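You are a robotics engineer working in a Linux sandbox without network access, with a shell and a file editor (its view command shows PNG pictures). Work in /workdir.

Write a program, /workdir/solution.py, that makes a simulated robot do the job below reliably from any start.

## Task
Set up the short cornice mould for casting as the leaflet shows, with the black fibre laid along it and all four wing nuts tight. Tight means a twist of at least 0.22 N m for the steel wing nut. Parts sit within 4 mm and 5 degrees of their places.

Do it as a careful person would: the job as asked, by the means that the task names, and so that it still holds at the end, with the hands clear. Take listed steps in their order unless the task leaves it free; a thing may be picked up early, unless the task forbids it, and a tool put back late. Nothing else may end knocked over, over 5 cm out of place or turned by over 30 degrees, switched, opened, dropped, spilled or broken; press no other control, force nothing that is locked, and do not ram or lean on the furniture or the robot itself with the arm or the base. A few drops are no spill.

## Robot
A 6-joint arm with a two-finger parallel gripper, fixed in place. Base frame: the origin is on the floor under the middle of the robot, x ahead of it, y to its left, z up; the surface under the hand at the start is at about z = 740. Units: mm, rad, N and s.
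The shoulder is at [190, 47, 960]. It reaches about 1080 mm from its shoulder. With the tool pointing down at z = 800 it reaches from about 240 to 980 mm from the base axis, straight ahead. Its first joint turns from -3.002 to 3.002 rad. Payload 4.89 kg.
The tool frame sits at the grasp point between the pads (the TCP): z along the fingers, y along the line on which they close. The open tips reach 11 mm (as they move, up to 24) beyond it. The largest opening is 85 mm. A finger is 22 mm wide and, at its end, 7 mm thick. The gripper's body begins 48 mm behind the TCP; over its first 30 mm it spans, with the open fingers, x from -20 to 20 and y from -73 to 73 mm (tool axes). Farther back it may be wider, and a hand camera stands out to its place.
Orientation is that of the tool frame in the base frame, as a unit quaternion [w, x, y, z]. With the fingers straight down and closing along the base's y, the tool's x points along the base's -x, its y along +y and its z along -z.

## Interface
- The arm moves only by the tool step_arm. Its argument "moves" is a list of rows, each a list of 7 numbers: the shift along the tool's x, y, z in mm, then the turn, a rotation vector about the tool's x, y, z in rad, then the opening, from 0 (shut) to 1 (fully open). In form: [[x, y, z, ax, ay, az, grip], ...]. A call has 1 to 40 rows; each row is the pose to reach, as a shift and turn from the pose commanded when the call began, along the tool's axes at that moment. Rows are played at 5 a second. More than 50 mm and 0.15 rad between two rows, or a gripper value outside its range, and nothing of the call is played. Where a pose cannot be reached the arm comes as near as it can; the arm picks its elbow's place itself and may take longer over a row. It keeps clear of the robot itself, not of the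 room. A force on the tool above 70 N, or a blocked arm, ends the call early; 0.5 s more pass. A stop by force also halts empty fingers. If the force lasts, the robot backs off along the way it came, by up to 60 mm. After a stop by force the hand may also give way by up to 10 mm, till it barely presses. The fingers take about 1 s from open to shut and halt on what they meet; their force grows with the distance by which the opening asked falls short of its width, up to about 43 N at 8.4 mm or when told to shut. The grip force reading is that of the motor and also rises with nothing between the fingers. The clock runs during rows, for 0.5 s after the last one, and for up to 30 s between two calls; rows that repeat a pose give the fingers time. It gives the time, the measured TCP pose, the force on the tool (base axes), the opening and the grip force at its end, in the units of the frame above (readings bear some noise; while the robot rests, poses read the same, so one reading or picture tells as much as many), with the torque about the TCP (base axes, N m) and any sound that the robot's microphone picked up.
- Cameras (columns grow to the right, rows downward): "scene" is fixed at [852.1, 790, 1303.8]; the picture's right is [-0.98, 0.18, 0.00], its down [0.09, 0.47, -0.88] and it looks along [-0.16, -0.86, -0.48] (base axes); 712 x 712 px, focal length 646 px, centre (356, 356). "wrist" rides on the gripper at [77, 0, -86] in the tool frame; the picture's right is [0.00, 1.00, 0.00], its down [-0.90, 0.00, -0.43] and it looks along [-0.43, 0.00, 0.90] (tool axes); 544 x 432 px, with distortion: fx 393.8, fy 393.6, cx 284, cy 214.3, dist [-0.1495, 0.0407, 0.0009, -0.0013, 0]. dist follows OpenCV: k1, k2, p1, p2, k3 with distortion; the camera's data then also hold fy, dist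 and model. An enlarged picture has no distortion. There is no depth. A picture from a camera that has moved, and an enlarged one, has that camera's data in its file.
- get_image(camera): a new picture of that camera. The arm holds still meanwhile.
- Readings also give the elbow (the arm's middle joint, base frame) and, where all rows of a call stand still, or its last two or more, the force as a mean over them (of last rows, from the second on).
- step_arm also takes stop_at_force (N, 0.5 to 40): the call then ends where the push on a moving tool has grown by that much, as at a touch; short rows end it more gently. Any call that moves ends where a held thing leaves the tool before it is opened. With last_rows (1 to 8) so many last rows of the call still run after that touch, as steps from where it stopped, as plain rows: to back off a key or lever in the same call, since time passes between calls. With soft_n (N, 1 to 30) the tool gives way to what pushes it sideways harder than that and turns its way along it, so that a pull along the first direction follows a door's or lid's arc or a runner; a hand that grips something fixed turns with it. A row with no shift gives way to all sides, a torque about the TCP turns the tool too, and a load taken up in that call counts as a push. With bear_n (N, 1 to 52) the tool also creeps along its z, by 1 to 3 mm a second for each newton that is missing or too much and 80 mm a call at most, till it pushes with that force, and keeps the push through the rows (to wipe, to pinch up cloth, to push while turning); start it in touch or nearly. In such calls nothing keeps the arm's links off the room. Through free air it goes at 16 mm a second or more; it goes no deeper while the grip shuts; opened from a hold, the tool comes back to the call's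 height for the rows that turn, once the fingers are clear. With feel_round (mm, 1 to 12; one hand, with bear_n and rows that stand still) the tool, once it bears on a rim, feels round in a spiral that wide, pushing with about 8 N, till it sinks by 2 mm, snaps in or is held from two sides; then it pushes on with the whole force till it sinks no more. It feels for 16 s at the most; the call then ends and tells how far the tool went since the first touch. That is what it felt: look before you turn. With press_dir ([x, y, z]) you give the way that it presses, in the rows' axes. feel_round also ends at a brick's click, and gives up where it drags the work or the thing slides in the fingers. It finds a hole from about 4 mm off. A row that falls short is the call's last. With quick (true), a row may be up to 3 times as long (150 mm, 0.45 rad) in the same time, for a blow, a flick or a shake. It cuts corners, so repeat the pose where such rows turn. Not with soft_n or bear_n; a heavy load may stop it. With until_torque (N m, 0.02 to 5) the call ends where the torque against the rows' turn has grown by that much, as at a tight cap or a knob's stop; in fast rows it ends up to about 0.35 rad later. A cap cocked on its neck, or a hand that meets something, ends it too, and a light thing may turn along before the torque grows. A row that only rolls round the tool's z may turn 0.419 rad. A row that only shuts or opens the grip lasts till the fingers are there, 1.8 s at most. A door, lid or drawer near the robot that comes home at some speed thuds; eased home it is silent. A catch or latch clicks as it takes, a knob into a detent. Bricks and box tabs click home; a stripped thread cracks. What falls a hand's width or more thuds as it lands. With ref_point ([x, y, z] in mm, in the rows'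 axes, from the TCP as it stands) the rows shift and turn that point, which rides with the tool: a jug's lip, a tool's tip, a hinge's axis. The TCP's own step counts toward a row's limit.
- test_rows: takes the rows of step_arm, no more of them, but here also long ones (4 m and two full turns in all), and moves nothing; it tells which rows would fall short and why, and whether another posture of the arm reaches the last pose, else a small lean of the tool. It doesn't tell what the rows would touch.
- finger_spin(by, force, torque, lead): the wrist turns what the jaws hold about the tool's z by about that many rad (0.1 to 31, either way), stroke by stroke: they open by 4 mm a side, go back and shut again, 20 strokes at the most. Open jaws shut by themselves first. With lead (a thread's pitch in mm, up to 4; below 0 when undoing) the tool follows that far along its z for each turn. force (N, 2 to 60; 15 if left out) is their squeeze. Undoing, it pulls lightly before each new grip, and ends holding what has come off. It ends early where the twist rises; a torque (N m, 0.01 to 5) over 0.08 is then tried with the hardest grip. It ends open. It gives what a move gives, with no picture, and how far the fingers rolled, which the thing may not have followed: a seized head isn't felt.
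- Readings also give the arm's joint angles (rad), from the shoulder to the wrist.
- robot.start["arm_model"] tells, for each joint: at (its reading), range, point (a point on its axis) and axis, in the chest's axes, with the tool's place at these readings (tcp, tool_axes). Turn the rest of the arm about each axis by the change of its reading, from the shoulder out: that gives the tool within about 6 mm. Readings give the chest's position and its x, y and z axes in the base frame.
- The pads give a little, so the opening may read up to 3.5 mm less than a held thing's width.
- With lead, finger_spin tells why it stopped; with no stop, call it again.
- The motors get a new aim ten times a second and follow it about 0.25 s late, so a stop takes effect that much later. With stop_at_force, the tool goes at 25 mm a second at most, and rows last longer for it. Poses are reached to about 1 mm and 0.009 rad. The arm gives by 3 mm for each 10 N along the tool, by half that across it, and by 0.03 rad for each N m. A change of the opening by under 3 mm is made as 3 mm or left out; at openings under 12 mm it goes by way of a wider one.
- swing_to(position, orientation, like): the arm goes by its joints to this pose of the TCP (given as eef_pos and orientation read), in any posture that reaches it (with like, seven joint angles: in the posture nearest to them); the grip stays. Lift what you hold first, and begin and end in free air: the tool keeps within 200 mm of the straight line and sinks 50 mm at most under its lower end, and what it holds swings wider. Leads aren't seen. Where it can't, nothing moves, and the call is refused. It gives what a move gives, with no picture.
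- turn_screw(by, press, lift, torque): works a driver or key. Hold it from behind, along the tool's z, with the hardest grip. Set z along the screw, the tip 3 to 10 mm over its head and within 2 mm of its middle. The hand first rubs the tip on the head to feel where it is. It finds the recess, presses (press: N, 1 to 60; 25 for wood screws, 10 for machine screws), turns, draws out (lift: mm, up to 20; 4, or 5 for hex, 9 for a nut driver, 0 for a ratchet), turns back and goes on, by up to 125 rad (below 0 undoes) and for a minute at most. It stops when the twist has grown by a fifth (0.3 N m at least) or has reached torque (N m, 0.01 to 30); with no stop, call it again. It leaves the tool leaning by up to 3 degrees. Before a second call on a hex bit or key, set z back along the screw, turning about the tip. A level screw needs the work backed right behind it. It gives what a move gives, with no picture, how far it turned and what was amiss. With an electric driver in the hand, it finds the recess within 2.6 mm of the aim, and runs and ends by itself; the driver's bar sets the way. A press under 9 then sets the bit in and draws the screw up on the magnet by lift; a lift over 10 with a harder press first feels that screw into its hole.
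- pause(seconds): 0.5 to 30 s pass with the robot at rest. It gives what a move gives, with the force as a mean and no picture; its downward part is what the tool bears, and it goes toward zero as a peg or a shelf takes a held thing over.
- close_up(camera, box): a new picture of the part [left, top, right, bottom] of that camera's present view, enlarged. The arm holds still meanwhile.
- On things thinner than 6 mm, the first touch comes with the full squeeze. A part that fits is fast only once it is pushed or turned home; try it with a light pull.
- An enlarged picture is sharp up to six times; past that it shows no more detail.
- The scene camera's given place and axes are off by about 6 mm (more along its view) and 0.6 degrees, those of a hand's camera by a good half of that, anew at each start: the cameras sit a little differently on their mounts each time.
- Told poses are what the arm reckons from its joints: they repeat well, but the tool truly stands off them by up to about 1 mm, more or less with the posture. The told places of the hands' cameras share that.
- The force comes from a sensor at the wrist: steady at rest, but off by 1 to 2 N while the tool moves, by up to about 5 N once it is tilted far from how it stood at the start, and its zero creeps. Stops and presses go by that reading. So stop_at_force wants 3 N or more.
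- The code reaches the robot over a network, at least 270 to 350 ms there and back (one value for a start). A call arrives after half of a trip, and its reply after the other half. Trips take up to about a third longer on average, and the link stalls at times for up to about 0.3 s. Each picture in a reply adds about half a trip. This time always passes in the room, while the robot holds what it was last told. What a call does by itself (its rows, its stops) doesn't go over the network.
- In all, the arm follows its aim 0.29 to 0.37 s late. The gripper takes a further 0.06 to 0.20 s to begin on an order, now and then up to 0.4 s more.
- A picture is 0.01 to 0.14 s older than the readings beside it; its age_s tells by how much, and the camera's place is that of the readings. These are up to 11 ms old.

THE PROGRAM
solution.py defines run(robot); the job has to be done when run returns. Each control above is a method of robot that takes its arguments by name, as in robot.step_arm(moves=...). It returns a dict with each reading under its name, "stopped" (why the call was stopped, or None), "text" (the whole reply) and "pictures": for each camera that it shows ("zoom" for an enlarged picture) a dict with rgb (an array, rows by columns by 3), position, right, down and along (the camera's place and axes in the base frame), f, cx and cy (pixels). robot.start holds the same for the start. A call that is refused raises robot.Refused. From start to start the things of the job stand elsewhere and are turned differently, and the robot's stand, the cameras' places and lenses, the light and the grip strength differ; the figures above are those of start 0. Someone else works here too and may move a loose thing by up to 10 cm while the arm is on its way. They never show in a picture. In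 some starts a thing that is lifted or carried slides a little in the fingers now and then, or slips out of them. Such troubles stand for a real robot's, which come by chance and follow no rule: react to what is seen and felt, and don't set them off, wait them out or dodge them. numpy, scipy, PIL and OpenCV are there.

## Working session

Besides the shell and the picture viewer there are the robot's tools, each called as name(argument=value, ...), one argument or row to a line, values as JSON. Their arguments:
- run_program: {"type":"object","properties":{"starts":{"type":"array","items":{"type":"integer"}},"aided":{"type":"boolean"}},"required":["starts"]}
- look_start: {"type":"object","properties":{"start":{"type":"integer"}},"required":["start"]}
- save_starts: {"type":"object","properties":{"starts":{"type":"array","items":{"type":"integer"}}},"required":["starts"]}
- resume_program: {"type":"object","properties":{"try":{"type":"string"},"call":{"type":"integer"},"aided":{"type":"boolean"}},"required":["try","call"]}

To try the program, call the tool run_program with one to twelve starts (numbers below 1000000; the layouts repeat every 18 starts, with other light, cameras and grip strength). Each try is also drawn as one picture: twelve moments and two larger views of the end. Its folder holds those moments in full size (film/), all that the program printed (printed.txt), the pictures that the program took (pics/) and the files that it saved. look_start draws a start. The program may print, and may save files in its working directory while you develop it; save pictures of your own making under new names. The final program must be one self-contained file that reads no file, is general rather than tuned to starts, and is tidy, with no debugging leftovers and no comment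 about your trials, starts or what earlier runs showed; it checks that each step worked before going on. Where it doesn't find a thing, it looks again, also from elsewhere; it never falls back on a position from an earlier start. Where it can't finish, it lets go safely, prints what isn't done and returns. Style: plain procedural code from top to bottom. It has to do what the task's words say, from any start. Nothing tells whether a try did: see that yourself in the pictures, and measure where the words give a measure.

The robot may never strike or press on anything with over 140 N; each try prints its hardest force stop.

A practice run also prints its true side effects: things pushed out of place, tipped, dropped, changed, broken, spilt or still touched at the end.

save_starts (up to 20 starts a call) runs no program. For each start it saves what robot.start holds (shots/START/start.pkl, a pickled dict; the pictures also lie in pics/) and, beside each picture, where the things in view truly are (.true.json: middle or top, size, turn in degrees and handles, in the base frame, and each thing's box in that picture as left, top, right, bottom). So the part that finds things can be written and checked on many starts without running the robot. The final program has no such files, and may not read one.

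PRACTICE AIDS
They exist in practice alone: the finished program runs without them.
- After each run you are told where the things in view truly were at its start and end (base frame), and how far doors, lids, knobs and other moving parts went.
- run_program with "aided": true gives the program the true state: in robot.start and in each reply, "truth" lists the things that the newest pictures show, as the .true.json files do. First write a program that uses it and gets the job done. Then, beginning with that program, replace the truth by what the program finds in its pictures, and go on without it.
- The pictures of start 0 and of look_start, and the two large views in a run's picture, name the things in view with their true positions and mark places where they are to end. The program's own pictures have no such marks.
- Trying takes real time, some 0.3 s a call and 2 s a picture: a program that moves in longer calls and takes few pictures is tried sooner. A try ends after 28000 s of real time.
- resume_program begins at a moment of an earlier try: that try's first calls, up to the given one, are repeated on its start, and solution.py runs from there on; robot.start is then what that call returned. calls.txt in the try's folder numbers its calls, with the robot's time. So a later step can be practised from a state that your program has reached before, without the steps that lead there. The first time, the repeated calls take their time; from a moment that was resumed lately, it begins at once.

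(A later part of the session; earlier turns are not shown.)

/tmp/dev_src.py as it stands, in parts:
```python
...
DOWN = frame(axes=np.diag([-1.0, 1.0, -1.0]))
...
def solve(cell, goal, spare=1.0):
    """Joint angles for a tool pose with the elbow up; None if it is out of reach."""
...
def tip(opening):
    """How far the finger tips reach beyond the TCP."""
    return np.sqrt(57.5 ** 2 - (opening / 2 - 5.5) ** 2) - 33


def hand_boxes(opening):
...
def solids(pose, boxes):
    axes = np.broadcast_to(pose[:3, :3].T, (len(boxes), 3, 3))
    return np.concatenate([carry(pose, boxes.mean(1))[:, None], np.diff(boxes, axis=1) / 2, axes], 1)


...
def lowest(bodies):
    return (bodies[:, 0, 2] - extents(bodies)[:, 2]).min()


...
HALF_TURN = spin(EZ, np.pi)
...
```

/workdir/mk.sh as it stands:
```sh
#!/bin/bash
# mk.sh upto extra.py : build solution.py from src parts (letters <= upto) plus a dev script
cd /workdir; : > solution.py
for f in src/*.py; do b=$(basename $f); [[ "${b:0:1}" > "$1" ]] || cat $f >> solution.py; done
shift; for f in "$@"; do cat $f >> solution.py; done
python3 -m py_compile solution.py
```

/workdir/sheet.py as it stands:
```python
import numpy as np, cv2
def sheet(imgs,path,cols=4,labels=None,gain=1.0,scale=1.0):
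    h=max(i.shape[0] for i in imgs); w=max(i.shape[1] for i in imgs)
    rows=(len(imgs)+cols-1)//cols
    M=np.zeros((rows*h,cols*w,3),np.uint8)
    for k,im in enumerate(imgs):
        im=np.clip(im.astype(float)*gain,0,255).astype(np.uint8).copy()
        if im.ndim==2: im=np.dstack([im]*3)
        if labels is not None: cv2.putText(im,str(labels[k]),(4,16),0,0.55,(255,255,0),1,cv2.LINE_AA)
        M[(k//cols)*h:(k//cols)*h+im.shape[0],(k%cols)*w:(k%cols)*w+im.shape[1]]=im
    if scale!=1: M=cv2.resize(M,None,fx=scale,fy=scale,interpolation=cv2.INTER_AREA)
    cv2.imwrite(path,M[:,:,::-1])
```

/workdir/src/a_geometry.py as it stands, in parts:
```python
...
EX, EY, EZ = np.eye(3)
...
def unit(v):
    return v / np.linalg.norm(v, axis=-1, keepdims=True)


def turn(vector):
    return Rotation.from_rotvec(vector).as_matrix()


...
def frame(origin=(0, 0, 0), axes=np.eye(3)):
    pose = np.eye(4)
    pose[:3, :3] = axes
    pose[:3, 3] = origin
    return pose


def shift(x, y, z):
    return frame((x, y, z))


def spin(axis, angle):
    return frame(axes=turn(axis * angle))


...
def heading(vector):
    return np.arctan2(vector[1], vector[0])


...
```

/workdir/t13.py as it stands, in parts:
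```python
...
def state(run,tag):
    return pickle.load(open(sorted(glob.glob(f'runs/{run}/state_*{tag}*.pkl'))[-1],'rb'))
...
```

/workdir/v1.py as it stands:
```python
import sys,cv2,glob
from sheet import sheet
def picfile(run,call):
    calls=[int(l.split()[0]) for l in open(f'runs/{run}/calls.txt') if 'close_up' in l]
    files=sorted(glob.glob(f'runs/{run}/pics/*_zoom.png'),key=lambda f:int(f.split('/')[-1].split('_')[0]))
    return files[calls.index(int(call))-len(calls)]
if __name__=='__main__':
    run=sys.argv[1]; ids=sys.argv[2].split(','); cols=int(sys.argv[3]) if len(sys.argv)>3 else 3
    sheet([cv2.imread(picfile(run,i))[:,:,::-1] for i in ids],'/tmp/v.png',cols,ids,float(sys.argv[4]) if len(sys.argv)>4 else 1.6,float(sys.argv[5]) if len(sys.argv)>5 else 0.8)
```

run_program(
  starts=[160,161,163,164,165,166,167,168,169,170,171,173],
)

```text
start 160: the program ran to its end; ended at 1605 s after 841 calls; force stops 0; side effects: none; picture: runs/044_start160/film.png
truly, at the start (base frame, mm): green side rule middle [476.0, 110.0, 767.0], turned 90.0 degrees; red end stop middle [466.0, 476.0, 764.0], turned 162.0 degrees; pine lath middle [635.0, -95.0, 750.0], turned 0.0 degrees; blue bridge middle [736.0, 416.0, 755.0], turned 77.0 degrees; green side rule middle [541.0, 149.0, 767.0], turned -87.0 degrees; red end stop middle [767.0, 637.0, 764.0], turned -74.0 degrees; pine lath middle [835.0, -112.0, 750.0], turned -89.0 degrees; blue bridge middle [539.0, 368.0, 755.0], turned 93.0 degrees; fibre wad middle [556.0, 674.0, 749.0], turned -30.0 degrees; fibre wad middle [781.0, 548.0, 749.0], turned 139.0 degrees; fibre wad middle [669.0, 522.0, 749.0], turned -172.0 degrees; brass pin middle [567.0, -205.0, 763.0], turned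 38.0 degrees; brass pin middle [475.0, -311.0, 763.0], turned 168.0 degrees; brass pin middle [702.0, -136.0, 763.0], turned -149.0 degrees; brass pin middle [539.0, -154.0, 763.0], turned -67.0 degrees; steel wing nut middle [651.0, -165.0, 748.0], turned -77.0 degrees
truly, at the end (base frame, mm): green side rule middle [764.0, 150.0, 785.0], turned -90.0 degrees; red end stop middle [691.0, 307.0, 782.0], turned -90.0 degrees; pine lath middle [649.0, 151.0, 804.0], turned 89.0 degrees; blue bridge middle [689.0, 200.0, 815.0], turned 90.0 degrees; green side rule middle [616.0, 150.0, 785.0], turned 90.0 degrees; red end stop middle [689.0, -7.0, 782.0], turned 90.0 degrees; pine lath middle [731.0, 149.0, 804.0], turned -90.0 degrees; blue bridge middle [690.0, 100.0, 815.0], turned 90.0 degrees; fibre wad middle [690.0, 149.0, 799.0], turned -89.0 degrees; fibre wad middle [690.0, 50.0, 799.0], turned -91.0 degrees; fibre wad middle [690.0, 250.0, 799.0], turned -88.0 degrees; brass pin middle [709.0, 200.0, 820.0], turned 45.0 degrees; brass pin middle [710.0, 99.0, 820.0], turned -132.0 degrees; brass pin middle [670.0, 99.0, 820.0], turned -116.0 degrees; brass pin middle [669.0, 200.0, 820.0], turned -62.0 degrees; steel wing nut middle [616.0, 42.0, 809.0], turned -11.0 degrees
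The mould is set up.

start 161: the program ran to its end; ended at 1735 s after 888 calls; force stops 0; side effects: none; picture: runs/044_start161/film.png
truly, at the start (base frame, mm): green side rule middle [276.0, -376.0, 767.0], turned 47.0 degrees; red end stop middle [535.0, -238.0, 764.0], turned -129.0 degrees; pine lath middle [272.0, -672.0, 750.0], turned -43.0 degrees; blue bridge middle [669.0, -378.0, 755.0], turned -127.0 degrees; green side rule middle [350.0, -407.0, 767.0], turned -142.0 degrees; red end stop middle [599.0, -140.0, 764.0], turned -33.0 degrees; pine lath middle [266.0, -756.0, 750.0], turned 139.0 degrees; blue bridge middle [682.0, -326.0, 755.0], turned -135.0 degrees; fibre wad middle [861.0, -192.0, 749.0], turned 143.0 degrees; fibre wad middle [797.0, -296.0, 749.0], turned -59.0 degrees; fibre wad middle [701.0, -238.0, 749.0], turned -32.0 degrees; brass pin middle [-39.0, -806.0, 763.0], turned -179.0 degrees; brass pin middle [66.0, -759.0, 763.0], turned 176.0 degrees; brass pin middle [428.0, -730.0, 763.0], turned -108.0 degrees; brass pin middle [36.0, -708.0, 763.0], turned -148.0 degrees; steel wing nut middle [348.0, -938.0, 748.0], turned -33.0 degrees
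truly, at the end (base frame, mm): green side rule middle [399.0, -471.0, 785.0], turned 45.0 degrees; red end stop middle [565.0, -413.0, 782.0], turned -135.0 degrees; pine lath middle [425.0, -495.0, 804.0], turned -135.0 degrees; blue bridge middle [417.0, -559.0, 815.0], turned -135.0 degrees; green side rule middle [506.0, -576.0, 785.0], turned -135.0 degrees; red end stop middle [342.0, -634.0, 782.0], turned -135.0 degrees; pine lath middle [482.0, -554.0, 804.0], turned -135.0 degrees; blue bridge middle [488.0, -488.0, 815.0], turned -134.0 degrees; fibre wad middle [453.0, -524.0, 799.0], turned -134.0 degrees; fibre wad middle [524.0, -453.0, 799.0], turned -136.0 degrees; fibre wad middle [382.0, -594.0, 799.0], turned -134.0 degrees; brass pin middle [403.0, -545.0, 820.0], turned -160.0 degrees; brass pin middle [432.0, -573.0, 820.0], turned -141.0 degrees; brass pin middle [473.0, -474.0, 820.0], turned -68.0 degrees; brass pin middle [502.0, -502.0, 820.0], turned -96.0 degrees; steel wing nut middle [324.0, -547.0, 809.0], turned 103.0 degrees
The mould is set up.

start 163: the program ran to its end; ended at 1790 s after 886 calls; force stops 0; side effects: none; picture: runs/044_start163/film.png
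truly, at the start (base frame, mm): green side rule middle [284.0, 514.0, 767.0], turned 131.0 degrees; red end stop middle [142.0, 709.0, 764.0], turned -40.0 degrees; pine lath middle [654.0, 405.0, 750.0], turned 35.0 degrees; blue bridge middle [360.0, 863.0, 755.0], turned -45.0 degrees; green side rule middle [329.0, 598.0, 767.0], turned -44.0 degrees; red end stop middle [465.0, 822.0, 764.0], turned -120.0 degrees; pine lath middle [629.0, 466.0, 750.0], turned -134.0 degrees; blue bridge middle [308.0, 859.0, 755.0], turned -44.0 degrees; fibre wad middle [79.0, 896.0, 749.0], turned 43.0 degrees; fibre wad middle [276.0, 926.0, 749.0], turned 153.0 degrees; fibre wad middle [168.0, 842.0, 749.0], turned 163.0 degrees; brass pin middle [909.0, 589.0, 763.0], turned -111.0 degrees; brass pin middle [689.0, 167.0, 763.0], turned 45.0 degrees; brass pin middle [662.0, 214.0, 763.0], turned 64.0 degrees; brass pin middle [750.0, 408.0, 763.0], turned 172.0 degrees; steel wing nut middle [674.0, 297.0, 748.0], turned -134.0 degrees
truly, at the end (base frame, mm): green side rule middle [541.0, 682.0, 785.0], turned -45.0 degrees; red end stop middle [379.0, 740.0, 782.0], turned -45.0 degrees; pine lath middle [518.0, 659.0, 804.0], turned -45.0 degrees; blue bridge middle [524.0, 594.0, 815.0], turned -45.0 degrees; green side rule middle [435.0, 576.0, 785.0], turned 135.0 degrees; red end stop middle [601.0, 519.0, 782.0], turned -45.0 degrees; pine lath middle [460.0, 600.0, 804.0], turned 135.0 degrees; blue bridge middle [453.0, 664.0, 815.0], turned -45.0 degrees; fibre wad middle [417.0, 700.0, 799.0], turned -45.0 degrees; fibre wad middle [558.0, 559.0, 799.0], turned -45.0 degrees; fibre wad middle [489.0, 629.0, 799.0], turned -46.0 degrees; brass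 pin middle [511.0, 580.0, 820.0], turned -36.0 degrees; brass pin middle [439.0, 649.0, 820.0], turned 179.0 degrees; brass pin middle [466.0, 678.0, 820.0], turned 111.0 degrees; brass pin middle [538.0, 608.0, 820.0], turned -117.0 degrees; steel wing nut middle [617.0, 606.0, 809.0], turned -40.0 degrees
The mould is set up.

start 164: the program ran to its end; ended at 1989 s after 1013 calls; force stops 0; side effects: none; picture: runs/044_start164/film.png
truly, at the start (base frame, mm): green side rule middle [570.0, -85.0, 767.0], turned 49.0 degrees; red end stop middle [854.0, 186.0, 764.0], turned -44.0 degrees; pine lath middle [522.0, -382.0, 750.0], turned -42.0 degrees; blue bridge middle [925.0, -244.0, 755.0], turned 149.0 degrees; green side rule middle [632.0, -138.0, 767.0], turned -133.0 degrees; red end stop middle [814.0, 35.0, 764.0], turned 6.0 degrees; pine lath middle [479.0, -413.0, 750.0], turned -48.0 degrees; blue bridge middle [1079.0, -60.0, 755.0], turned 120.0 degrees; fibre wad middle [890.0, 125.0, 749.0], turned 18.0 degrees; fibre wad middle [1025.0, 91.0, 749.0], turned -157.0 degrees; fibre wad middle [973.0, 4.0, 749.0], turned -8.0 degrees; brass pin middle [299.0, -340.0, 763.0], turned -143.0 degrees; brass pin middle [696.0, -574.0, 763.0], turned 178.0 degrees; brass pin middle [455.0, -447.0, 763.0], turned 19.0 degrees; brass pin middle [474.0, -612.0, 763.0], turned -85.0 degrees; steel wing nut middle [396.0, -428.0, 748.0], turned 169.0 degrees
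truly, at the end (base frame, mm): green side rule middle [789.0, -293.0, 785.0], turned -135.0 degrees; red end stop middle [626.0, -351.0, 782.0], turned 45.0 degrees; pine lath middle [764.0, -271.0, 804.0], turned 45.0 degrees; blue bridge middle [702.0, -276.0, 815.0], turned -135.0 degrees; green side rule middle [683.0, -187.0, 785.0], turned 45.0 degrees; red end stop middle [848.0, -130.0, 782.0], turned 45.0 degrees; pine lath middle [708.0, -212.0, 804.0], turned -135.0 degrees; blue bridge middle [772.0, -206.0, 815.0], turned 45.0 degrees; fibre wad middle [736.0, -241.0, 799.0], turned -136.0 degrees; fibre wad middle [666.0, -311.0, 799.0], turned -135.0 degrees; fibre wad middle [807.0, -170.0, 799.0], turned -134.0 degrees; brass pin middle [786.0, -220.0, 820.0], turned -83.0 degrees; brass pin middle [716.0, -289.0, 820.0], turned -135.0 degrees; brass pin middle [688.0, -262.0, 820.0], turned 57.0 degrees; brass pin middle [757.0, -191.0, 820.0], turned -116.0 degrees; steel wing nut middle [606.0, -264.0, 809.0], turned 142.0 degrees
The mould is set up.

start 165: the program ran to its end; ended at 1549 s after 843 calls; force stops 0; side effects: none; picture: runs/044_start165/film.png
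truly, at the start (base frame, mm): green side rule middle [511.0, 241.0, 767.0], turned 90.0 degrees; red end stop middle [574.0, 463.0, 764.0], turned -101.0 degrees; pine lath middle [685.0, -45.0, 750.0], turned 0.0 degrees; blue bridge middle [824.0, 455.0, 755.0], turned -81.0 degrees; green side rule middle [569.0, 213.0, 767.0], turned -90.0 degrees; red end stop middle [562.0, 536.0, 764.0], turned 73.0 degrees; pine lath middle [779.0, -98.0, 750.0], turned 5.0 degrees; blue bridge middle [763.0, 502.0, 755.0], turned -90.0 degrees; fibre wad middle [605.0, 685.0, 749.0], turned -141.0 degrees; fibre wad middle [811.0, 606.0, 749.0], turned 53.0 degrees; fibre wad middle [712.0, 617.0, 749.0], turned 62.0 degrees; brass pin middle [556.0, -128.0, 763.0], turned 0.0 degrees; brass pin middle [708.0, -235.0, 763.0], turned 179.0 degrees; brass pin middle [900.0, 185.0, 763.0], turned 81.0 degrees; brass pin middle [668.0, -314.0, 763.0], turned -130.0 degrees; steel wing nut middle [619.0, -201.0, 748.0], turned -121.0 degrees
truly, at the end (base frame, mm): green side rule middle [666.0, 200.0, 785.0], turned 90.0 degrees; red end stop middle [740.0, 357.0, 782.0], turned 91.0 degrees; pine lath middle [700.0, 201.0, 804.0], turned 90.0 degrees; blue bridge middle [740.0, 149.0, 815.0], turned -90.0 degrees; green side rule middle [815.0, 200.0, 785.0], turned -90.0 degrees; red end stop middle [741.0, 43.0, 782.0], turned -90.0 degrees; pine lath middle [781.0, 200.0, 804.0], turned -90.0 degrees; blue bridge middle [740.0, 250.0, 815.0], turned -90.0 degrees; fibre wad middle [741.0, 299.0, 799.0], turned -91.0 degrees; fibre wad middle [740.0, 100.0, 799.0], turned -91.0 degrees; fibre wad middle [740.0, 200.0, 799.0], turned -89.0 degrees; brass pin middle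 [761.0, 249.0, 820.0], turned 88.0 degrees; brass pin middle [720.0, 250.0, 820.0], turned 62.0 degrees; brass pin middle [720.0, 149.0, 820.0], turned 103.0 degrees; brass pin middle [761.0, 150.0, 820.0], turned -40.0 degrees; steel wing nut middle [666.0, 308.0, 809.0], turned -157.0 degrees
The mould is set up.

start 166: the program ran to its end; ended at 2035 s after 1056 calls; force stops 0; side effects: none; picture: runs/044_start166/film.png
truly, at the start (base frame, mm): green side rule middle [531.0, -63.0, 767.0], turned 46.0 degrees; red end stop middle [768.0, 52.0, 764.0], turned -179.0 degrees; pine lath middle [453.0, -375.0, 750.0], turned -45.0 degrees; blue bridge middle [868.0, -75.0, 755.0], turned -131.0 degrees; green side rule middle [552.0, -167.0, 767.0], turned -135.0 degrees; red end stop middle [825.0, -97.0, 764.0], turned -141.0 degrees; pine lath middle [396.0, -397.0, 750.0], turned -45.0 degrees; blue bridge middle [919.0, -29.0, 755.0], turned -136.0 degrees; fibre wad middle [934.0, 97.0, 749.0], turned -78.0 degrees; fibre wad middle [733.0, 161.0, 749.0], turned 74.0 degrees; fibre wad middle [1068.0, -38.0, 749.0], turned 91.0 degrees; brass pin middle [414.0, -475.0, 763.0], turned -154.0 degrees; brass pin middle [615.0, -624.0, 763.0], turned 73.0 degrees; brass pin middle [562.0, -669.0, 763.0], turned -156.0 degrees; brass pin middle [256.0, -453.0, 763.0], turned -9.0 degrees; steel wing nut middle [683.0, -483.0, 748.0], turned 73.0 degrees
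truly, at the end (base frame, mm): green side rule middle [718.0, -293.0, 785.0], turned -135.0 degrees; red end stop middle [777.0, -131.0, 782.0], turned -135.0 degrees; pine lath middle [637.0, -211.0, 804.0], turned 44.0 degrees; blue bridge middle [630.0, -276.0, 815.0], turned -135.0 degrees; green side rule middle [612.0, -188.0, 785.0], turned 45.0 degrees; red end stop middle [553.0, -351.0, 782.0], turned 45.0 degrees; pine lath middle [694.0, -271.0, 804.0], turned 44.0 degrees; blue bridge middle [699.0, -206.0, 815.0], turned -135.0 degrees; fibre wad middle [665.0, -242.0, 799.0], turned -136.0 degrees; fibre wad middle [594.0, -311.0, 799.0], turned -134.0 degrees; fibre wad middle [736.0, -170.0, 799.0], turned -134.0 degrees; brass pin middle [616.0, -262.0, 820.0], turned -77.0 degrees; brass pin middle [684.0, -192.0, 820.0], turned 119.0 degrees; brass pin middle [644.0, -289.0, 820.0], turned -117.0 degrees; brass pin middle [714.0, -220.0, 820.0], turned -59.0 degrees; steel wing nut middle [536.0, -264.0, 809.0], turned 132.0 degrees
The mould is set up.

start 167: the program ran to its end; ended at 1785 s after 902 calls; force stops 0; side effects: none; picture: runs/044_start167/film.png
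truly, at the start (base frame, mm): green side rule middle [400.0, 480.0, 767.0], turned 136.0 degrees; red end stop middle [536.0, 867.0, 764.0], turned -120.0 degrees; pine lath middle [699.0, 417.0, 750.0], turned 49.0 degrees; blue bridge middle [398.0, 822.0, 755.0], turned -45.0 degrees; green side rule middle [471.0, 492.0, 767.0], turned -48.0 degrees; red end stop middle [293.0, 716.0, 764.0], turned -173.0 degrees; pine lath middle [728.0, 382.0, 750.0], turned 45.0 degrees; blue bridge middle [399.0, 903.0, 755.0], turned -42.0 degrees; fibre wad middle [177.0, 779.0, 749.0], turned -2.0 degrees; fibre wad middle [106.0, 892.0, 749.0], turned -118.0 degrees; fibre wad middle [289.0, 922.0, 749.0], turned 2.0 degrees; brass pin middle [545.0, 333.0, 763.0], turned -38.0 degrees; brass pin middle [755.0, 298.0, 763.0], turned 170.0 degrees; brass pin middle [787.0, 259.0, 763.0], turned 35.0 degrees; brass pin middle [721.0, 624.0, 763.0], turned -171.0 degrees; steel wing nut middle [756.0, 242.0, 748.0], turned -42.0 degrees
truly, at the end (base frame, mm): green side rule middle [611.0, 681.0, 785.0], turned -45.0 degrees; red end stop middle [670.0, 518.0, 782.0], turned -45.0 degrees; pine lath middle [529.0, 601.0, 804.0], turned -45.0 degrees; blue bridge middle [523.0, 664.0, 815.0], turned -46.0 degrees; green side rule middle [506.0, 577.0, 785.0], turned 135.0 degrees; red end stop middle [448.0, 740.0, 782.0], turned 135.0 degrees; pine lath middle [588.0, 659.0, 804.0], turned -45.0 degrees; blue bridge middle [595.0, 594.0, 815.0], turned -45.0 degrees; fibre wad middle [489.0, 700.0, 799.0], turned -45.0 degrees; fibre wad middle [559.0, 629.0, 799.0], turned -44.0 degrees; fibre wad middle [630.0, 559.0, 799.0], turned -44.0 degrees; brass pin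 middle [537.0, 678.0, 820.0], turned -59.0 degrees; brass pin middle [610.0, 608.0, 820.0], turned 158.0 degrees; brass pin middle [508.0, 650.0, 820.0], turned 179.0 degrees; brass pin middle [581.0, 580.0, 820.0], turned -147.0 degrees; steel wing nut middle [430.0, 653.0, 809.0], turned 58.0 degrees
The mould is set up.

start 168: the program ran to its end; ended at 1646 s after 876 calls; force stops 0; side effects: none; picture: runs/044_start168/film.png
truly, at the start (base frame, mm): green side rule middle [517.0, 120.0, 767.0], turned 89.0 degrees; red end stop middle [604.0, 406.0, 764.0], turned -101.0 degrees; pine lath middle [685.0, -95.0, 750.0], turned 0.0 degrees; blue bridge middle [891.0, 417.0, 755.0], turned -174.0 degrees; green side rule middle [583.0, 158.0, 767.0], turned -95.0 degrees; red end stop middle [627.0, 527.0, 764.0], turned -85.0 degrees; pine lath middle [781.0, -172.0, 750.0], turned -180.0 degrees; blue bridge middle [763.0, 452.0, 755.0], turned -90.0 degrees; fibre wad middle [533.0, 620.0, 749.0], turned -161.0 degrees; fibre wad middle [745.0, 640.0, 749.0], turned 28.0 degrees; fibre wad middle [815.0, 529.0, 749.0], turned 13.0 degrees; brass pin middle [590.0, -271.0, 763.0], turned -131.0 degrees; brass pin middle [552.0, -269.0, 763.0], turned 63.0 degrees; brass pin middle [872.0, 106.0, 763.0], turned -152.0 degrees; brass pin middle [900.0, -3.0, 763.0], turned 154.0 degrees; steel wing nut middle [893.0, -237.0, 748.0], turned -97.0 degrees
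truly, at the end (base frame, mm): green side rule middle [666.0, 150.0, 785.0], turned 90.0 degrees; red end stop middle [742.0, -6.0, 782.0], turned -90.0 degrees; pine lath middle [783.0, 151.0, 804.0], turned -90.0 degrees; blue bridge middle [741.0, 101.0, 815.0], turned 91.0 degrees; green side rule middle [815.0, 151.0, 785.0], turned -90.0 degrees; red end stop middle [742.0, 307.0, 782.0], turned -90.0 degrees; pine lath middle [701.0, 151.0, 804.0], turned 90.0 degrees; blue bridge middle [742.0, 200.0, 815.0], turned -90.0 degrees; fibre wad middle [742.0, 250.0, 799.0], turned -91.0 degrees; fibre wad middle [740.0, 50.0, 799.0], turned -90.0 degrees; fibre wad middle [741.0, 150.0, 799.0], turned -91.0 degrees; brass pin middle [721.0, 100.0, 820.0], turned -125.0 degrees; brass pin middle [761.0, 101.0, 820.0], turned -123.0 degrees; brass pin middle [762.0, 200.0, 820.0], turned -59.0 degrees; brass pin middle [722.0, 200.0, 820.0], turned -5.0 degrees; steel wing nut middle [815.0, 42.0, 809.0], turned -6.0 degrees
The mould is set up.

start 169: the program ran to its end; ended at 1742 s after 892 calls; force stops 0; side effects: none; picture: runs/044_start169/film.png
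truly, at the start (base frame, mm): green side rule middle [589.0, -93.0, 767.0], turned 44.0 degrees; red end stop middle [799.0, 14.0, 764.0], turned -132.0 degrees; pine lath middle [505.0, -367.0, 750.0], turned -49.0 degrees; blue bridge middle [998.0, -154.0, 755.0], turned -139.0 degrees; green side rule middle [621.0, -147.0, 767.0], turned -135.0 degrees; red end stop middle [863.0, 98.0, 764.0], turned 117.0 degrees; pine lath middle [488.0, -410.0, 750.0], turned -45.0 degrees; blue bridge middle [1089.0, -86.0, 755.0], turned 15.0 degrees; fibre wad middle [829.0, 192.0, 749.0], turned 145.0 degrees; fibre wad middle [1030.0, 136.0, 749.0], turned -12.0 degrees; fibre wad middle [983.0, -17.0, 749.0], turned -131.0 degrees; brass pin middle [300.0, -467.0, 763.0], turned 66.0 degrees; brass pin middle [706.0, -549.0, 763.0], turned -176.0 degrees; brass pin middle [575.0, -598.0, 763.0], turned 4.0 degrees; brass pin middle [407.0, -434.0, 763.0], turned 51.0 degrees; steel wing nut middle [318.0, -412.0, 748.0], turned -45.0 degrees
truly, at the end (base frame, mm): green side rule middle [682.0, -187.0, 785.0], turned 45.0 degrees; red end stop middle [846.0, -130.0, 782.0], turned 45.0 degrees; pine lath middle [706.0, -210.0, 804.0], turned 44.0 degrees; blue bridge middle [768.0, -205.0, 815.0], turned 45.0 degrees; green side rule middle [787.0, -293.0, 785.0], turned -135.0 degrees; red end stop middle [622.0, -350.0, 782.0], turned 45.0 degrees; pine lath middle [762.0, -270.0, 804.0], turned -136.0 degrees; blue bridge middle [698.0, -275.0, 815.0], turned -135.0 degrees; fibre wad middle [805.0, -169.0, 799.0], turned -136.0 degrees; fibre wad middle [664.0, -311.0, 799.0], turned -136.0 degrees; fibre wad middle [735.0, -240.0, 799.0], turned -135.0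 degrees; brass pin middle [782.0, -219.0, 820.0], turned 110.0 degrees; brass pin middle [683.0, -261.0, 820.0], turned 141.0 degrees; brass pin middle [713.0, -290.0, 820.0], turned 136.0 degrees; brass pin middle [754.0, -191.0, 820.0], turned 64.0 degrees; steel wing nut middle [712.0, -369.0, 809.0], turned -44.0 degrees
The mould is set up.

start 170: the program ran to its end; ended at 2025 s after 1030 calls; force stops 2, the hardest at 70 N; side effects: none; picture: runs/044_start170/film.png
truly, at the start (base frame, mm): green side rule middle [502.0, -153.0, 767.0], turned 46.0 degrees; red end stop middle [726.0, 21.0, 764.0], turned 124.0 degrees; pine lath middle [430.0, -437.0, 750.0], turned -42.0 degrees; blue bridge middle [801.0, -88.0, 755.0], turned -143.0 degrees; green side rule middle [592.0, -195.0, 767.0], turned -136.0 degrees; red end stop middle [805.0, 192.0, 764.0], turned -46.0 degrees; pine lath middle [417.0, -481.0, 750.0], turned -45.0 degrees; blue bridge middle [861.0, 60.0, 755.0], turned -40.0 degrees; fibre wad middle [856.0, 158.0, 749.0], turned -154.0 degrees; fibre wad middle [1045.0, -167.0, 749.0], turned -108.0 degrees; fibre wad middle [1077.0, -42.0, 749.0], turned -53.0 degrees; brass pin middle [426.0, -552.0, 763.0], turned 9.0 degrees; brass pin middle [505.0, -738.0, 770.0], turned -81.0 degrees; brass pin middle [696.0, -519.0, 763.0], turned 171.0 degrees; brass pin middle [352.0, -564.0, 763.0], turned 62.0 degrees; steel wing nut middle [319.0, -613.0, 748.0], turned 3.0 degrees
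truly, at the end (base frame, mm): green side rule middle [718.0, -364.0, 785.0], turned -135.0 degrees; red end stop middle [554.0, -423.0, 782.0], turned -135.0 degrees; pine lath middle [637.0, -282.0, 804.0], turned 45.0 degrees; blue bridge middle [629.0, -346.0, 815.0], turned -135.0 degrees; green side rule middle [611.0, -259.0, 785.0], turned 45.0 degrees; red end stop middle [776.0, -200.0, 782.0], turned -135.0 degrees; pine lath middle [695.0, -340.0, 804.0], turned -135.0 degrees; blue bridge middle [700.0, -275.0, 815.0], turned -135.0 degrees; fibre wad middle [594.0, -382.0, 799.0], turned -134.0 degrees; fibre wad middle [734.0, -242.0, 799.0], turned -136.0 degrees; fibre wad middle [664.0, -311.0, 799.0], turned -135.0 degrees; brass pin middle [714.0, -289.0, 820.0], turned 51.0 degrees; brass pin middle [614.0, -333.0, 820.0], turned -66.0 degrees; brass pin middle [643.0, -360.0, 820.0], turned 128.0 degrees; brass pin middle [685.0, -261.0, 820.0], turned 138.0 degrees; steel wing nut middle [641.0, -440.0, 809.0], turned -49.0 degrees
The mould is set up.

start 171: the program ran to its end; ended at 1656 s after 850 calls; force stops 0; side effects: none; picture: runs/044_start171/film.png
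truly, at the start (base frame, mm): green side rule middle [287.0, 458.0, 767.0], turned 137.0 degrees; red end stop middle [303.0, 864.0, 764.0], turned -33.0 degrees; pine lath middle [586.0, 369.0, 750.0], turned 46.0 degrees; blue bridge middle [292.0, 787.0, 755.0], turned -45.0 degrees; green side rule middle [326.0, 521.0, 767.0], turned -45.0 degrees; red end stop middle [128.0, 683.0, 764.0], turned 11.0 degrees; pine lath middle [629.0, 328.0, 750.0], turned 43.0 degrees; blue bridge middle [290.0, 739.0, 755.0], turned -46.0 degrees; fibre wad middle [-1.0, 789.0, 749.0], turned 27.0 degrees; fibre wad middle [149.0, 910.0, 749.0], turned -61.0 degrees; fibre wad middle [278.0, 985.0, 749.0], turned -106.0 degrees; brass pin middle [733.0, 374.0, 770.0], turned -127.0 degrees; brass pin middle [841.0, 526.0, 763.0], turned -80.0 degrees; brass pin middle [754.0, 606.0, 763.0], turned -175.0 degrees; brass pin middle [864.0, 477.0, 763.0], turned 80.0 degrees; steel wing nut middle [772.0, 234.0, 748.0], turned -32.0 degrees
truly, at the end (base frame, mm): green side rule middle [505.0, 647.0, 785.0], turned -45.0 degrees; red end stop middle [563.0, 484.0, 782.0], turned -45.0 degrees; pine lath middle [481.0, 623.0, 804.0], turned -45.0 degrees; blue bridge middle [418.0, 631.0, 815.0], turned -45.0 degrees; green side rule middle [399.0, 542.0, 785.0], turned 135.0 degrees; red end stop middle [342.0, 706.0, 782.0], turned -45.0 degrees; pine lath middle [423.0, 568.0, 804.0], turned -45.0 degrees; blue bridge middle [488.0, 561.0, 815.0], turned -45.0 degrees; fibre wad middle [452.0, 595.0, 799.0], turned -45.0 degrees; fibre wad middle [381.0, 666.0, 799.0], turned -45.0 degrees; fibre wad middle [522.0, 525.0, 799.0], turned -46.0 degrees; brass pin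 middle [501.0, 575.0, 820.0], turned 155.0 degrees; brass pin middle [405.0, 616.0, 820.0], turned -34.0 degrees; brass pin middle [474.0, 547.0, 820.0], turned 147.0 degrees; brass pin middle [433.0, 645.0, 820.0], turned -149.0 degrees; steel wing nut middle [581.0, 571.0, 809.0], turned 37.0 degrees
The mould is set up.

start 173: the program ran to its end; ended at 1465 s after 686 calls; force stops 0; side effects: none; picture: runs/044_start173/film.png
truly, at the start (base frame, mm): green side rule middle [335.0, 453.0, 767.0], turned 136.0 degrees; red end stop middle [189.0, 657.0, 764.0], turned -80.0 degrees; pine lath middle [670.0, 407.0, 750.0], turned 44.0 degrees; blue bridge middle [409.0, 833.0, 755.0], turned 122.0 degrees; green side rule middle [408.0, 461.0, 767.0], turned -46.0 degrees; red end stop middle [173.0, 882.0, 764.0], turned -153.0 degrees; pine lath middle [681.0, 351.0, 750.0], turned 43.0 degrees; blue bridge middle [363.0, 877.0, 755.0], turned -41.0 degrees; fibre wad middle [134.0, 752.0, 749.0], turned 160.0 degrees; fibre wad middle [25.0, 823.0, 749.0], turned 150.0 degrees; fibre wad middle [285.0, 966.0, 749.0], turned 165.0 degrees; brass pin middle [728.0, 549.0, 763.0], turned -172.0 degrees; brass pin middle [722.0, 603.0, 763.0], turned 55.0 degrees; brass pin middle [634.0, 226.0, 763.0], turned 60.0 degrees; brass pin middle [707.0, 320.0, 763.0], turned -112.0 degrees; steel wing nut middle [696.0, 244.0, 748.0], turned -94.0 degrees
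truly, at the end (base frame, mm): green side rule middle [576.0, 647.0, 785.0], turned -45.0 degrees; red end stop middle [412.0, 705.0, 782.0], turned -45.0 degrees; pine lath middle [670.0, 407.0, 750.0], turned 44.0 degrees; blue bridge middle [409.0, 833.0, 755.0], turned 122.0 degrees; green side rule middle [470.0, 541.0, 785.0], turned 135.0 degrees; red end stop middle [634.0, 484.0, 782.0], turned -45.0 degrees; pine lath middle [681.0, 351.0, 750.0], turned 43.0 degrees; blue bridge middle [363.0, 877.0, 755.0], turned -41.0 degrees; fibre wad middle [524.0, 594.0, 799.0], turned -46.0 degrees; fibre wad middle [452.0, 664.0, 799.0], turned -45.0 degrees; fibre wad middle [321.0, 1054.0, 749.0], turned 156.0 degrees; brass pin middle [722.0, 603.0, 763.0], turned 55.0 degrees; brass pin middle [634.0, 226.0, 763.0], turned 60.0 degrees; brass pin middle [707.0, 320.0, 763.0], turned -112.0 degrees; steel wing nut middle [652.0, 570.0, 809.0], turned 35.0 degrees; steel wing nut middle [394.0, 618.0, 809.0], turned 56.0 degrees
Not done: right fibre wad, far lath, near lath, left bridge, right bridge, far left pin, near left pin, far right pin, near right pin
```

```bash
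cd /workdir; ls runs/044_start173 runs/044_start173/pics | head -60 | tr '\n' ' '; echo; sed -n 46,80p runs/044_start173/calls.txt | tr '\n' ';'; echo; grep -v "step_arm$\|close_up$" runs/044_start170/calls.txt | head; cat runs/044_start170/printed.txt | head; cat v2.py
```

```text
runs/044_start173: calls.txt film film.png pics printed.txt solution.py  runs/044_start173/pics: 000_scene.json 000_scene.png 000_wrist.json 000_wrist.png 002_zoom.json 002_zoom.png 005_zoom.json 005_zoom.png 006_zoom.json 006_zoom.png 008_zoom.json 008_zoom.png 009_zoom.json 009_zoom.png 012_zoom.json 012_zoom.png 013_zoom.json 013_zoom.png 016_zoom.json 016_zoom.png 017_zoom.json 017_zoom.png 019_zoom.json 019_zoom.png 020_zoom.json 020_zoom.png 023_zoom.json 023_zoom.png 024_zoom.json 024_zoom.png 027_zoom.json 027_zoom.png 028_zoom.json 028_zoom.png 030_zoom.json 030_zoom.png 032_zoom.json 032_zoom.png 034_zoom.json 034_zoom.png 037_zoom.json 037_zoom.png 039_zoom.json 039_zoom.png 042_zoom.json 042_zoom.png 045_zoom.json 045_zoom.png 047_zoom.json 047_zoom.png 050_zoom.json 
46 76.9 s close_up;47 107.3 s step_arm;48 107.7 s close_up;49 108.2 s close_up;50 110.3 s step_arm;51 112.0 s step_arm;52 113.7 s step_arm;53 115.7 s step_arm;54 118.2 s step_arm;55 121.1 s step_arm;56 122.5 s step_arm;57 124.4 s step_arm;58 128.3 s step_arm;59 128.6 s close_up;60 132.7 s step_arm;61 133.1 s close_up;62 137.1 s step_arm;63 137.5 s close_up;64 140.7 s step_arm;65 141.1 s close_up;66 146.0 s step_arm;67 146.3 s close_up;68 150.8 s step_arm;69 151.2 s close_up;70 164.4 s step_arm;71 164.8 s close_up;72 166.7 s step_arm;73 169.1 s step_arm;74 171.1 s step_arm;75 173.0 s step_arm;76 174.9 s step_arm;77 175.3 s close_up;78 182.6 s step_arm;79 183.0 s close_up;80 184.9 s step_arm;
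The mould is set up.
import cv2,sys
from v1 import picfile
from sheet import sheet
L=[(a.split(':')[0],int(i)) for a in sys.argv[2:] for i in a.split(':')[1].split(',')]
cols,gain,scale=[float(x) for x in sys.argv[1].split(',')]
sheet([cv2.imread(picfile(r,i))[:,:,::-1] for r,i in L],'/tmp/v.png',int(cols),[f'{r[4:]} {i}' for r,i in L],gain,scale)
```

```bash
cd /workdir; ls runs/044_start173/pics | grep png | sed -n 18,36p | tr '\n' ' '; python3 v2.py 4,1.5,0.55 044_start173:48,49,59,61,63,65,67,71,77,79; python3 - <<'EOF'
import re
L=[l.split() for l in open('/workdir/runs/044_start170/calls.txt')]
print(len(L))
EOF
ls runs/044_start170/film
```

```text
030_zoom.png 032_zoom.png 034_zoom.png 037_zoom.png 039_zoom.png 042_zoom.png 045_zoom.png 047_zoom.png 050_zoom.png 052_zoom.png 055_zoom.png 058_zoom.png 061_zoom.png 062_zoom.png 075_zoom.png 077_zoom.png 080_zoom.png 082_zoom.png 085_zoom.png 1030
00_0s.png
01_56s.png
02_135s.png
03_221s.png
04_348s.png
05_486s.png
06_744s.png
07_968s.png
08_1194s.png
09_1468s.png
10_1720s.png
11_2025s.png
```

View /tmp/v.png

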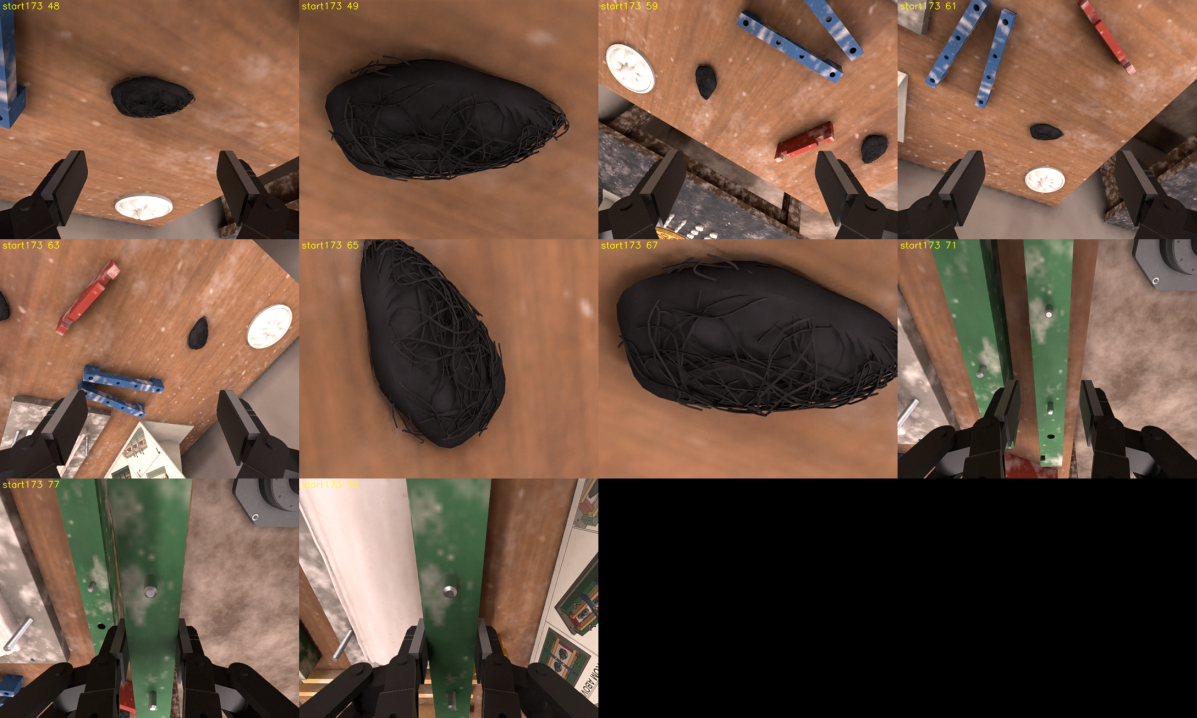

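```bash
cd /workdir; ./mk.sh z x_dev.py; cat > t44.py <<'EOF'
from t13 import *
cell,places,n=state('042_start155','0124')
print(cell.links,cell.pivots[0])
for pitch in (0,20,30,40,50,55,60,65,70):
    out=[]
    for spare in (1,0.3,0.01):
        best=0
        for r in range(700,1150,2):
            o=unit(np.array([131,1007,0.])); p=np.radians(pitch)
            for side in (-0.3,-0.15,0,0.15,0.3):
                oo=turn(EZ*side)@o
                tool=frame(cell.pivots[0]*(1,1,0)+o*r+(cell.table+8)*EZ,turn(np.cross(oo,EZ)*p)@turn(EZ*(heading(oo)+np.pi))@DOWN[:3,:3])@shift(0,0,7-tip(60))
                if solve(cell,tool,spare) is not None or solve(cell,tool@HALF_TURN,spare) is not None: best=r
        out.append(best)
    tool=frame((0,0,cell.table+7*np.cos(p)+11*np.sin(p)+1.2))@DOWN@spin(EY,p)@shift(0,0,7-tip(60))
    print(pitch,out,[round(lowest(solids(tool@h,hand_boxes(60)[:5]))-cell.table,1) for h in (np.eye(4),HALF_TURN)])
EOF
python3 t44.py
```

```text
(np.float64(424.99977962536104), np.float64(391.92430228342164), np.float64(133.999469558677), np.float64(100.04028257407236), np.float64(242.04485213986663)) [ 60.1   0.  960. ]
0 [920, 924, 924] [np.float64(68.2), np.float64(68.2)]
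20 [1002, 1006, 1006] [np.float64(61.1), np.float64(61.1)]
30 [1034, 1038, 1038] [np.float64(54.7), np.float64(46.1)]
40 [1058, 1062, 1062] [np.float64(46.8), np.float64(23.4)]
50 [1072, 1076, 1076] [np.float64(31.7), np.float64(0.1)]
55 [1074, 1078, 1078] [np.float64(22.3), np.float64(-11.6)]
60 [1074, 1078, 1078] [np.float64(12.7), np.float64(-23.1)]
65 [1072, 1076, 1076] [np.float64(3.1), np.float64(-34.5)]
70 [1066, 1070, 1070] [np.float64(-6.5), np.float64(-45.7)]
```

run_program(
  starts=[173,170],
)

```text
start 173: the program ran to its end; ended at 2007 s after 1007 calls; force stops 0; side effects: none; picture: runs/045_start173/film.png
truly, at the start (base frame, mm): green side rule middle [335.0, 453.0, 767.0], turned 136.0 degrees; red end stop middle [189.0, 657.0, 764.0], turned -80.0 degrees; pine lath middle [670.0, 407.0, 750.0], turned 44.0 degrees; blue bridge middle [409.0, 833.0, 755.0], turned 122.0 degrees; green side rule middle [408.0, 461.0, 767.0], turned -46.0 degrees; red end stop middle [173.0, 882.0, 764.0], turned -153.0 degrees; pine lath middle [681.0, 351.0, 750.0], turned 43.0 degrees; blue bridge middle [363.0, 877.0, 755.0], turned -41.0 degrees; fibre wad middle [134.0, 752.0, 749.0], turned 160.0 degrees; fibre wad middle [25.0, 823.0, 749.0], turned 150.0 degrees; fibre wad middle [285.0, 966.0, 749.0], turned 165.0 degrees; brass pin middle [728.0, 549.0, 763.0], turned -172.0 degrees; brass pin middle [722.0, 603.0, 763.0], turned 55.0 degrees; brass pin middle [634.0, 226.0, 763.0], turned 60.0 degrees; brass pin middle [707.0, 320.0, 763.0], turned -112.0 degrees; steel wing nut middle [696.0, 244.0, 748.0], turned -94.0 degrees
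truly, at the end (base frame, mm): green side rule middle [577.0, 647.0, 785.0], turned -45.0 degrees; red end stop middle [413.0, 706.0, 782.0], turned -45.0 degrees; pine lath middle [551.0, 625.0, 804.0], turned -45.0 degrees; blue bridge middle [488.0, 630.0, 815.0], turned 135.0 degrees; green side rule middle [471.0, 541.0, 785.0], turned 135.0 degrees; red end stop middle [634.0, 482.0, 782.0], turned -45.0 degrees; pine lath middle [494.0, 566.0, 804.0], turned 135.0 degrees; blue bridge middle [560.0, 559.0, 815.0], turned -45.0 degrees; fibre wad middle [524.0, 593.0, 799.0], turned -46.0 degrees; fibre wad middle [594.0, 524.0, 799.0], turned -44.0 degrees; fibre wad middle [453.0, 665.0, 799.0], turned -44.0 degrees; brass pin middle [546.0, 544.0, 820.0], turned -123.0 degrees; brass pin middle [574.0, 573.0, 820.0], turned 88.0 degrees; brass pin middle [474.0, 615.0, 820.0], turned 23.0 degrees; brass pin middle [502.0, 645.0, 820.0], turned 178.0 degrees; steel wing nut middle [652.0, 570.0, 809.0], turned 30.0 degrees
LOST nut 0.0 [399.6 -26.6  91.1]
LOST pin 0.0 [263.9 -34.2  73.9]
The mould is set up.

start 170: the program ran to its end; ended at 1706 s after 886 calls; force stops 0; side effects: none; picture: runs/045_start170/film.png
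truly, at the start (base frame, mm): green side rule middle [502.0, -153.0, 767.0], turned 46.0 degrees; red end stop middle [726.0, 21.0, 764.0], turned 124.0 degrees; pine lath middle [430.0, -437.0, 750.0], turned -42.0 degrees; blue bridge middle [801.0, -88.0, 755.0], turned -143.0 degrees; green side rule middle [592.0, -195.0, 767.0], turned -136.0 degrees; red end stop middle [805.0, 192.0, 764.0], turned -46.0 degrees; pine lath middle [417.0, -481.0, 750.0], turned -45.0 degrees; blue bridge middle [861.0, 60.0, 755.0], turned -40.0 degrees; fibre wad middle [856.0, 158.0, 749.0], turned -154.0 degrees; fibre wad middle [1045.0, -167.0, 749.0], turned -108.0 degrees; fibre wad middle [1077.0, -42.0, 749.0], turned -53.0 degrees; brass pin middle [426.0, -552.0, 763.0], turned 9.0 degrees; brass pin middle [505.0, -738.0, 770.0], turned -81.0 degrees; brass pin middle [696.0, -519.0, 763.0], turned 171.0 degrees; brass pin middle [352.0, -564.0, 763.0], turned 62.0 degrees; steel wing nut middle [319.0, -613.0, 748.0], turned 3.0 degrees
truly, at the end (base frame, mm): green side rule middle [718.0, -365.0, 785.0], turned -135.0 degrees; red end stop middle [552.0, -423.0, 782.0], turned 45.0 degrees; pine lath middle [634.0, -284.0, 804.0], turned -136.0 degrees; blue bridge middle [628.0, -347.0, 815.0], turned -135.0 degrees; green side rule middle [611.0, -258.0, 785.0], turned 45.0 degrees; red end stop middle [777.0, -202.0, 782.0], turned 45.0 degrees; pine lath middle [693.0, -342.0, 804.0], turned -136.0 degrees; blue bridge middle [699.0, -276.0, 815.0], turned -135.0 degrees; fibre wad middle [735.0, -241.0, 799.0], turned -136.0 degrees; fibre wad middle [593.0, -383.0, 799.0], turned -136.0 degrees; fibre wad middle [665.0, -312.0, 799.0], turned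 -136.0 degrees; brass pin middle [714.0, -289.0, 820.0], turned 57.0 degrees; brass pin middle [614.0, -333.0, 820.0], turned 14.0 degrees; brass pin middle [642.0, -361.0, 820.0], turned -116.0 degrees; brass pin middle [685.0, -261.0, 820.0], turned 96.0 degrees; steel wing nut middle [794.0, -287.0, 809.0], turned -22.0 degrees

The mould is set up.
```

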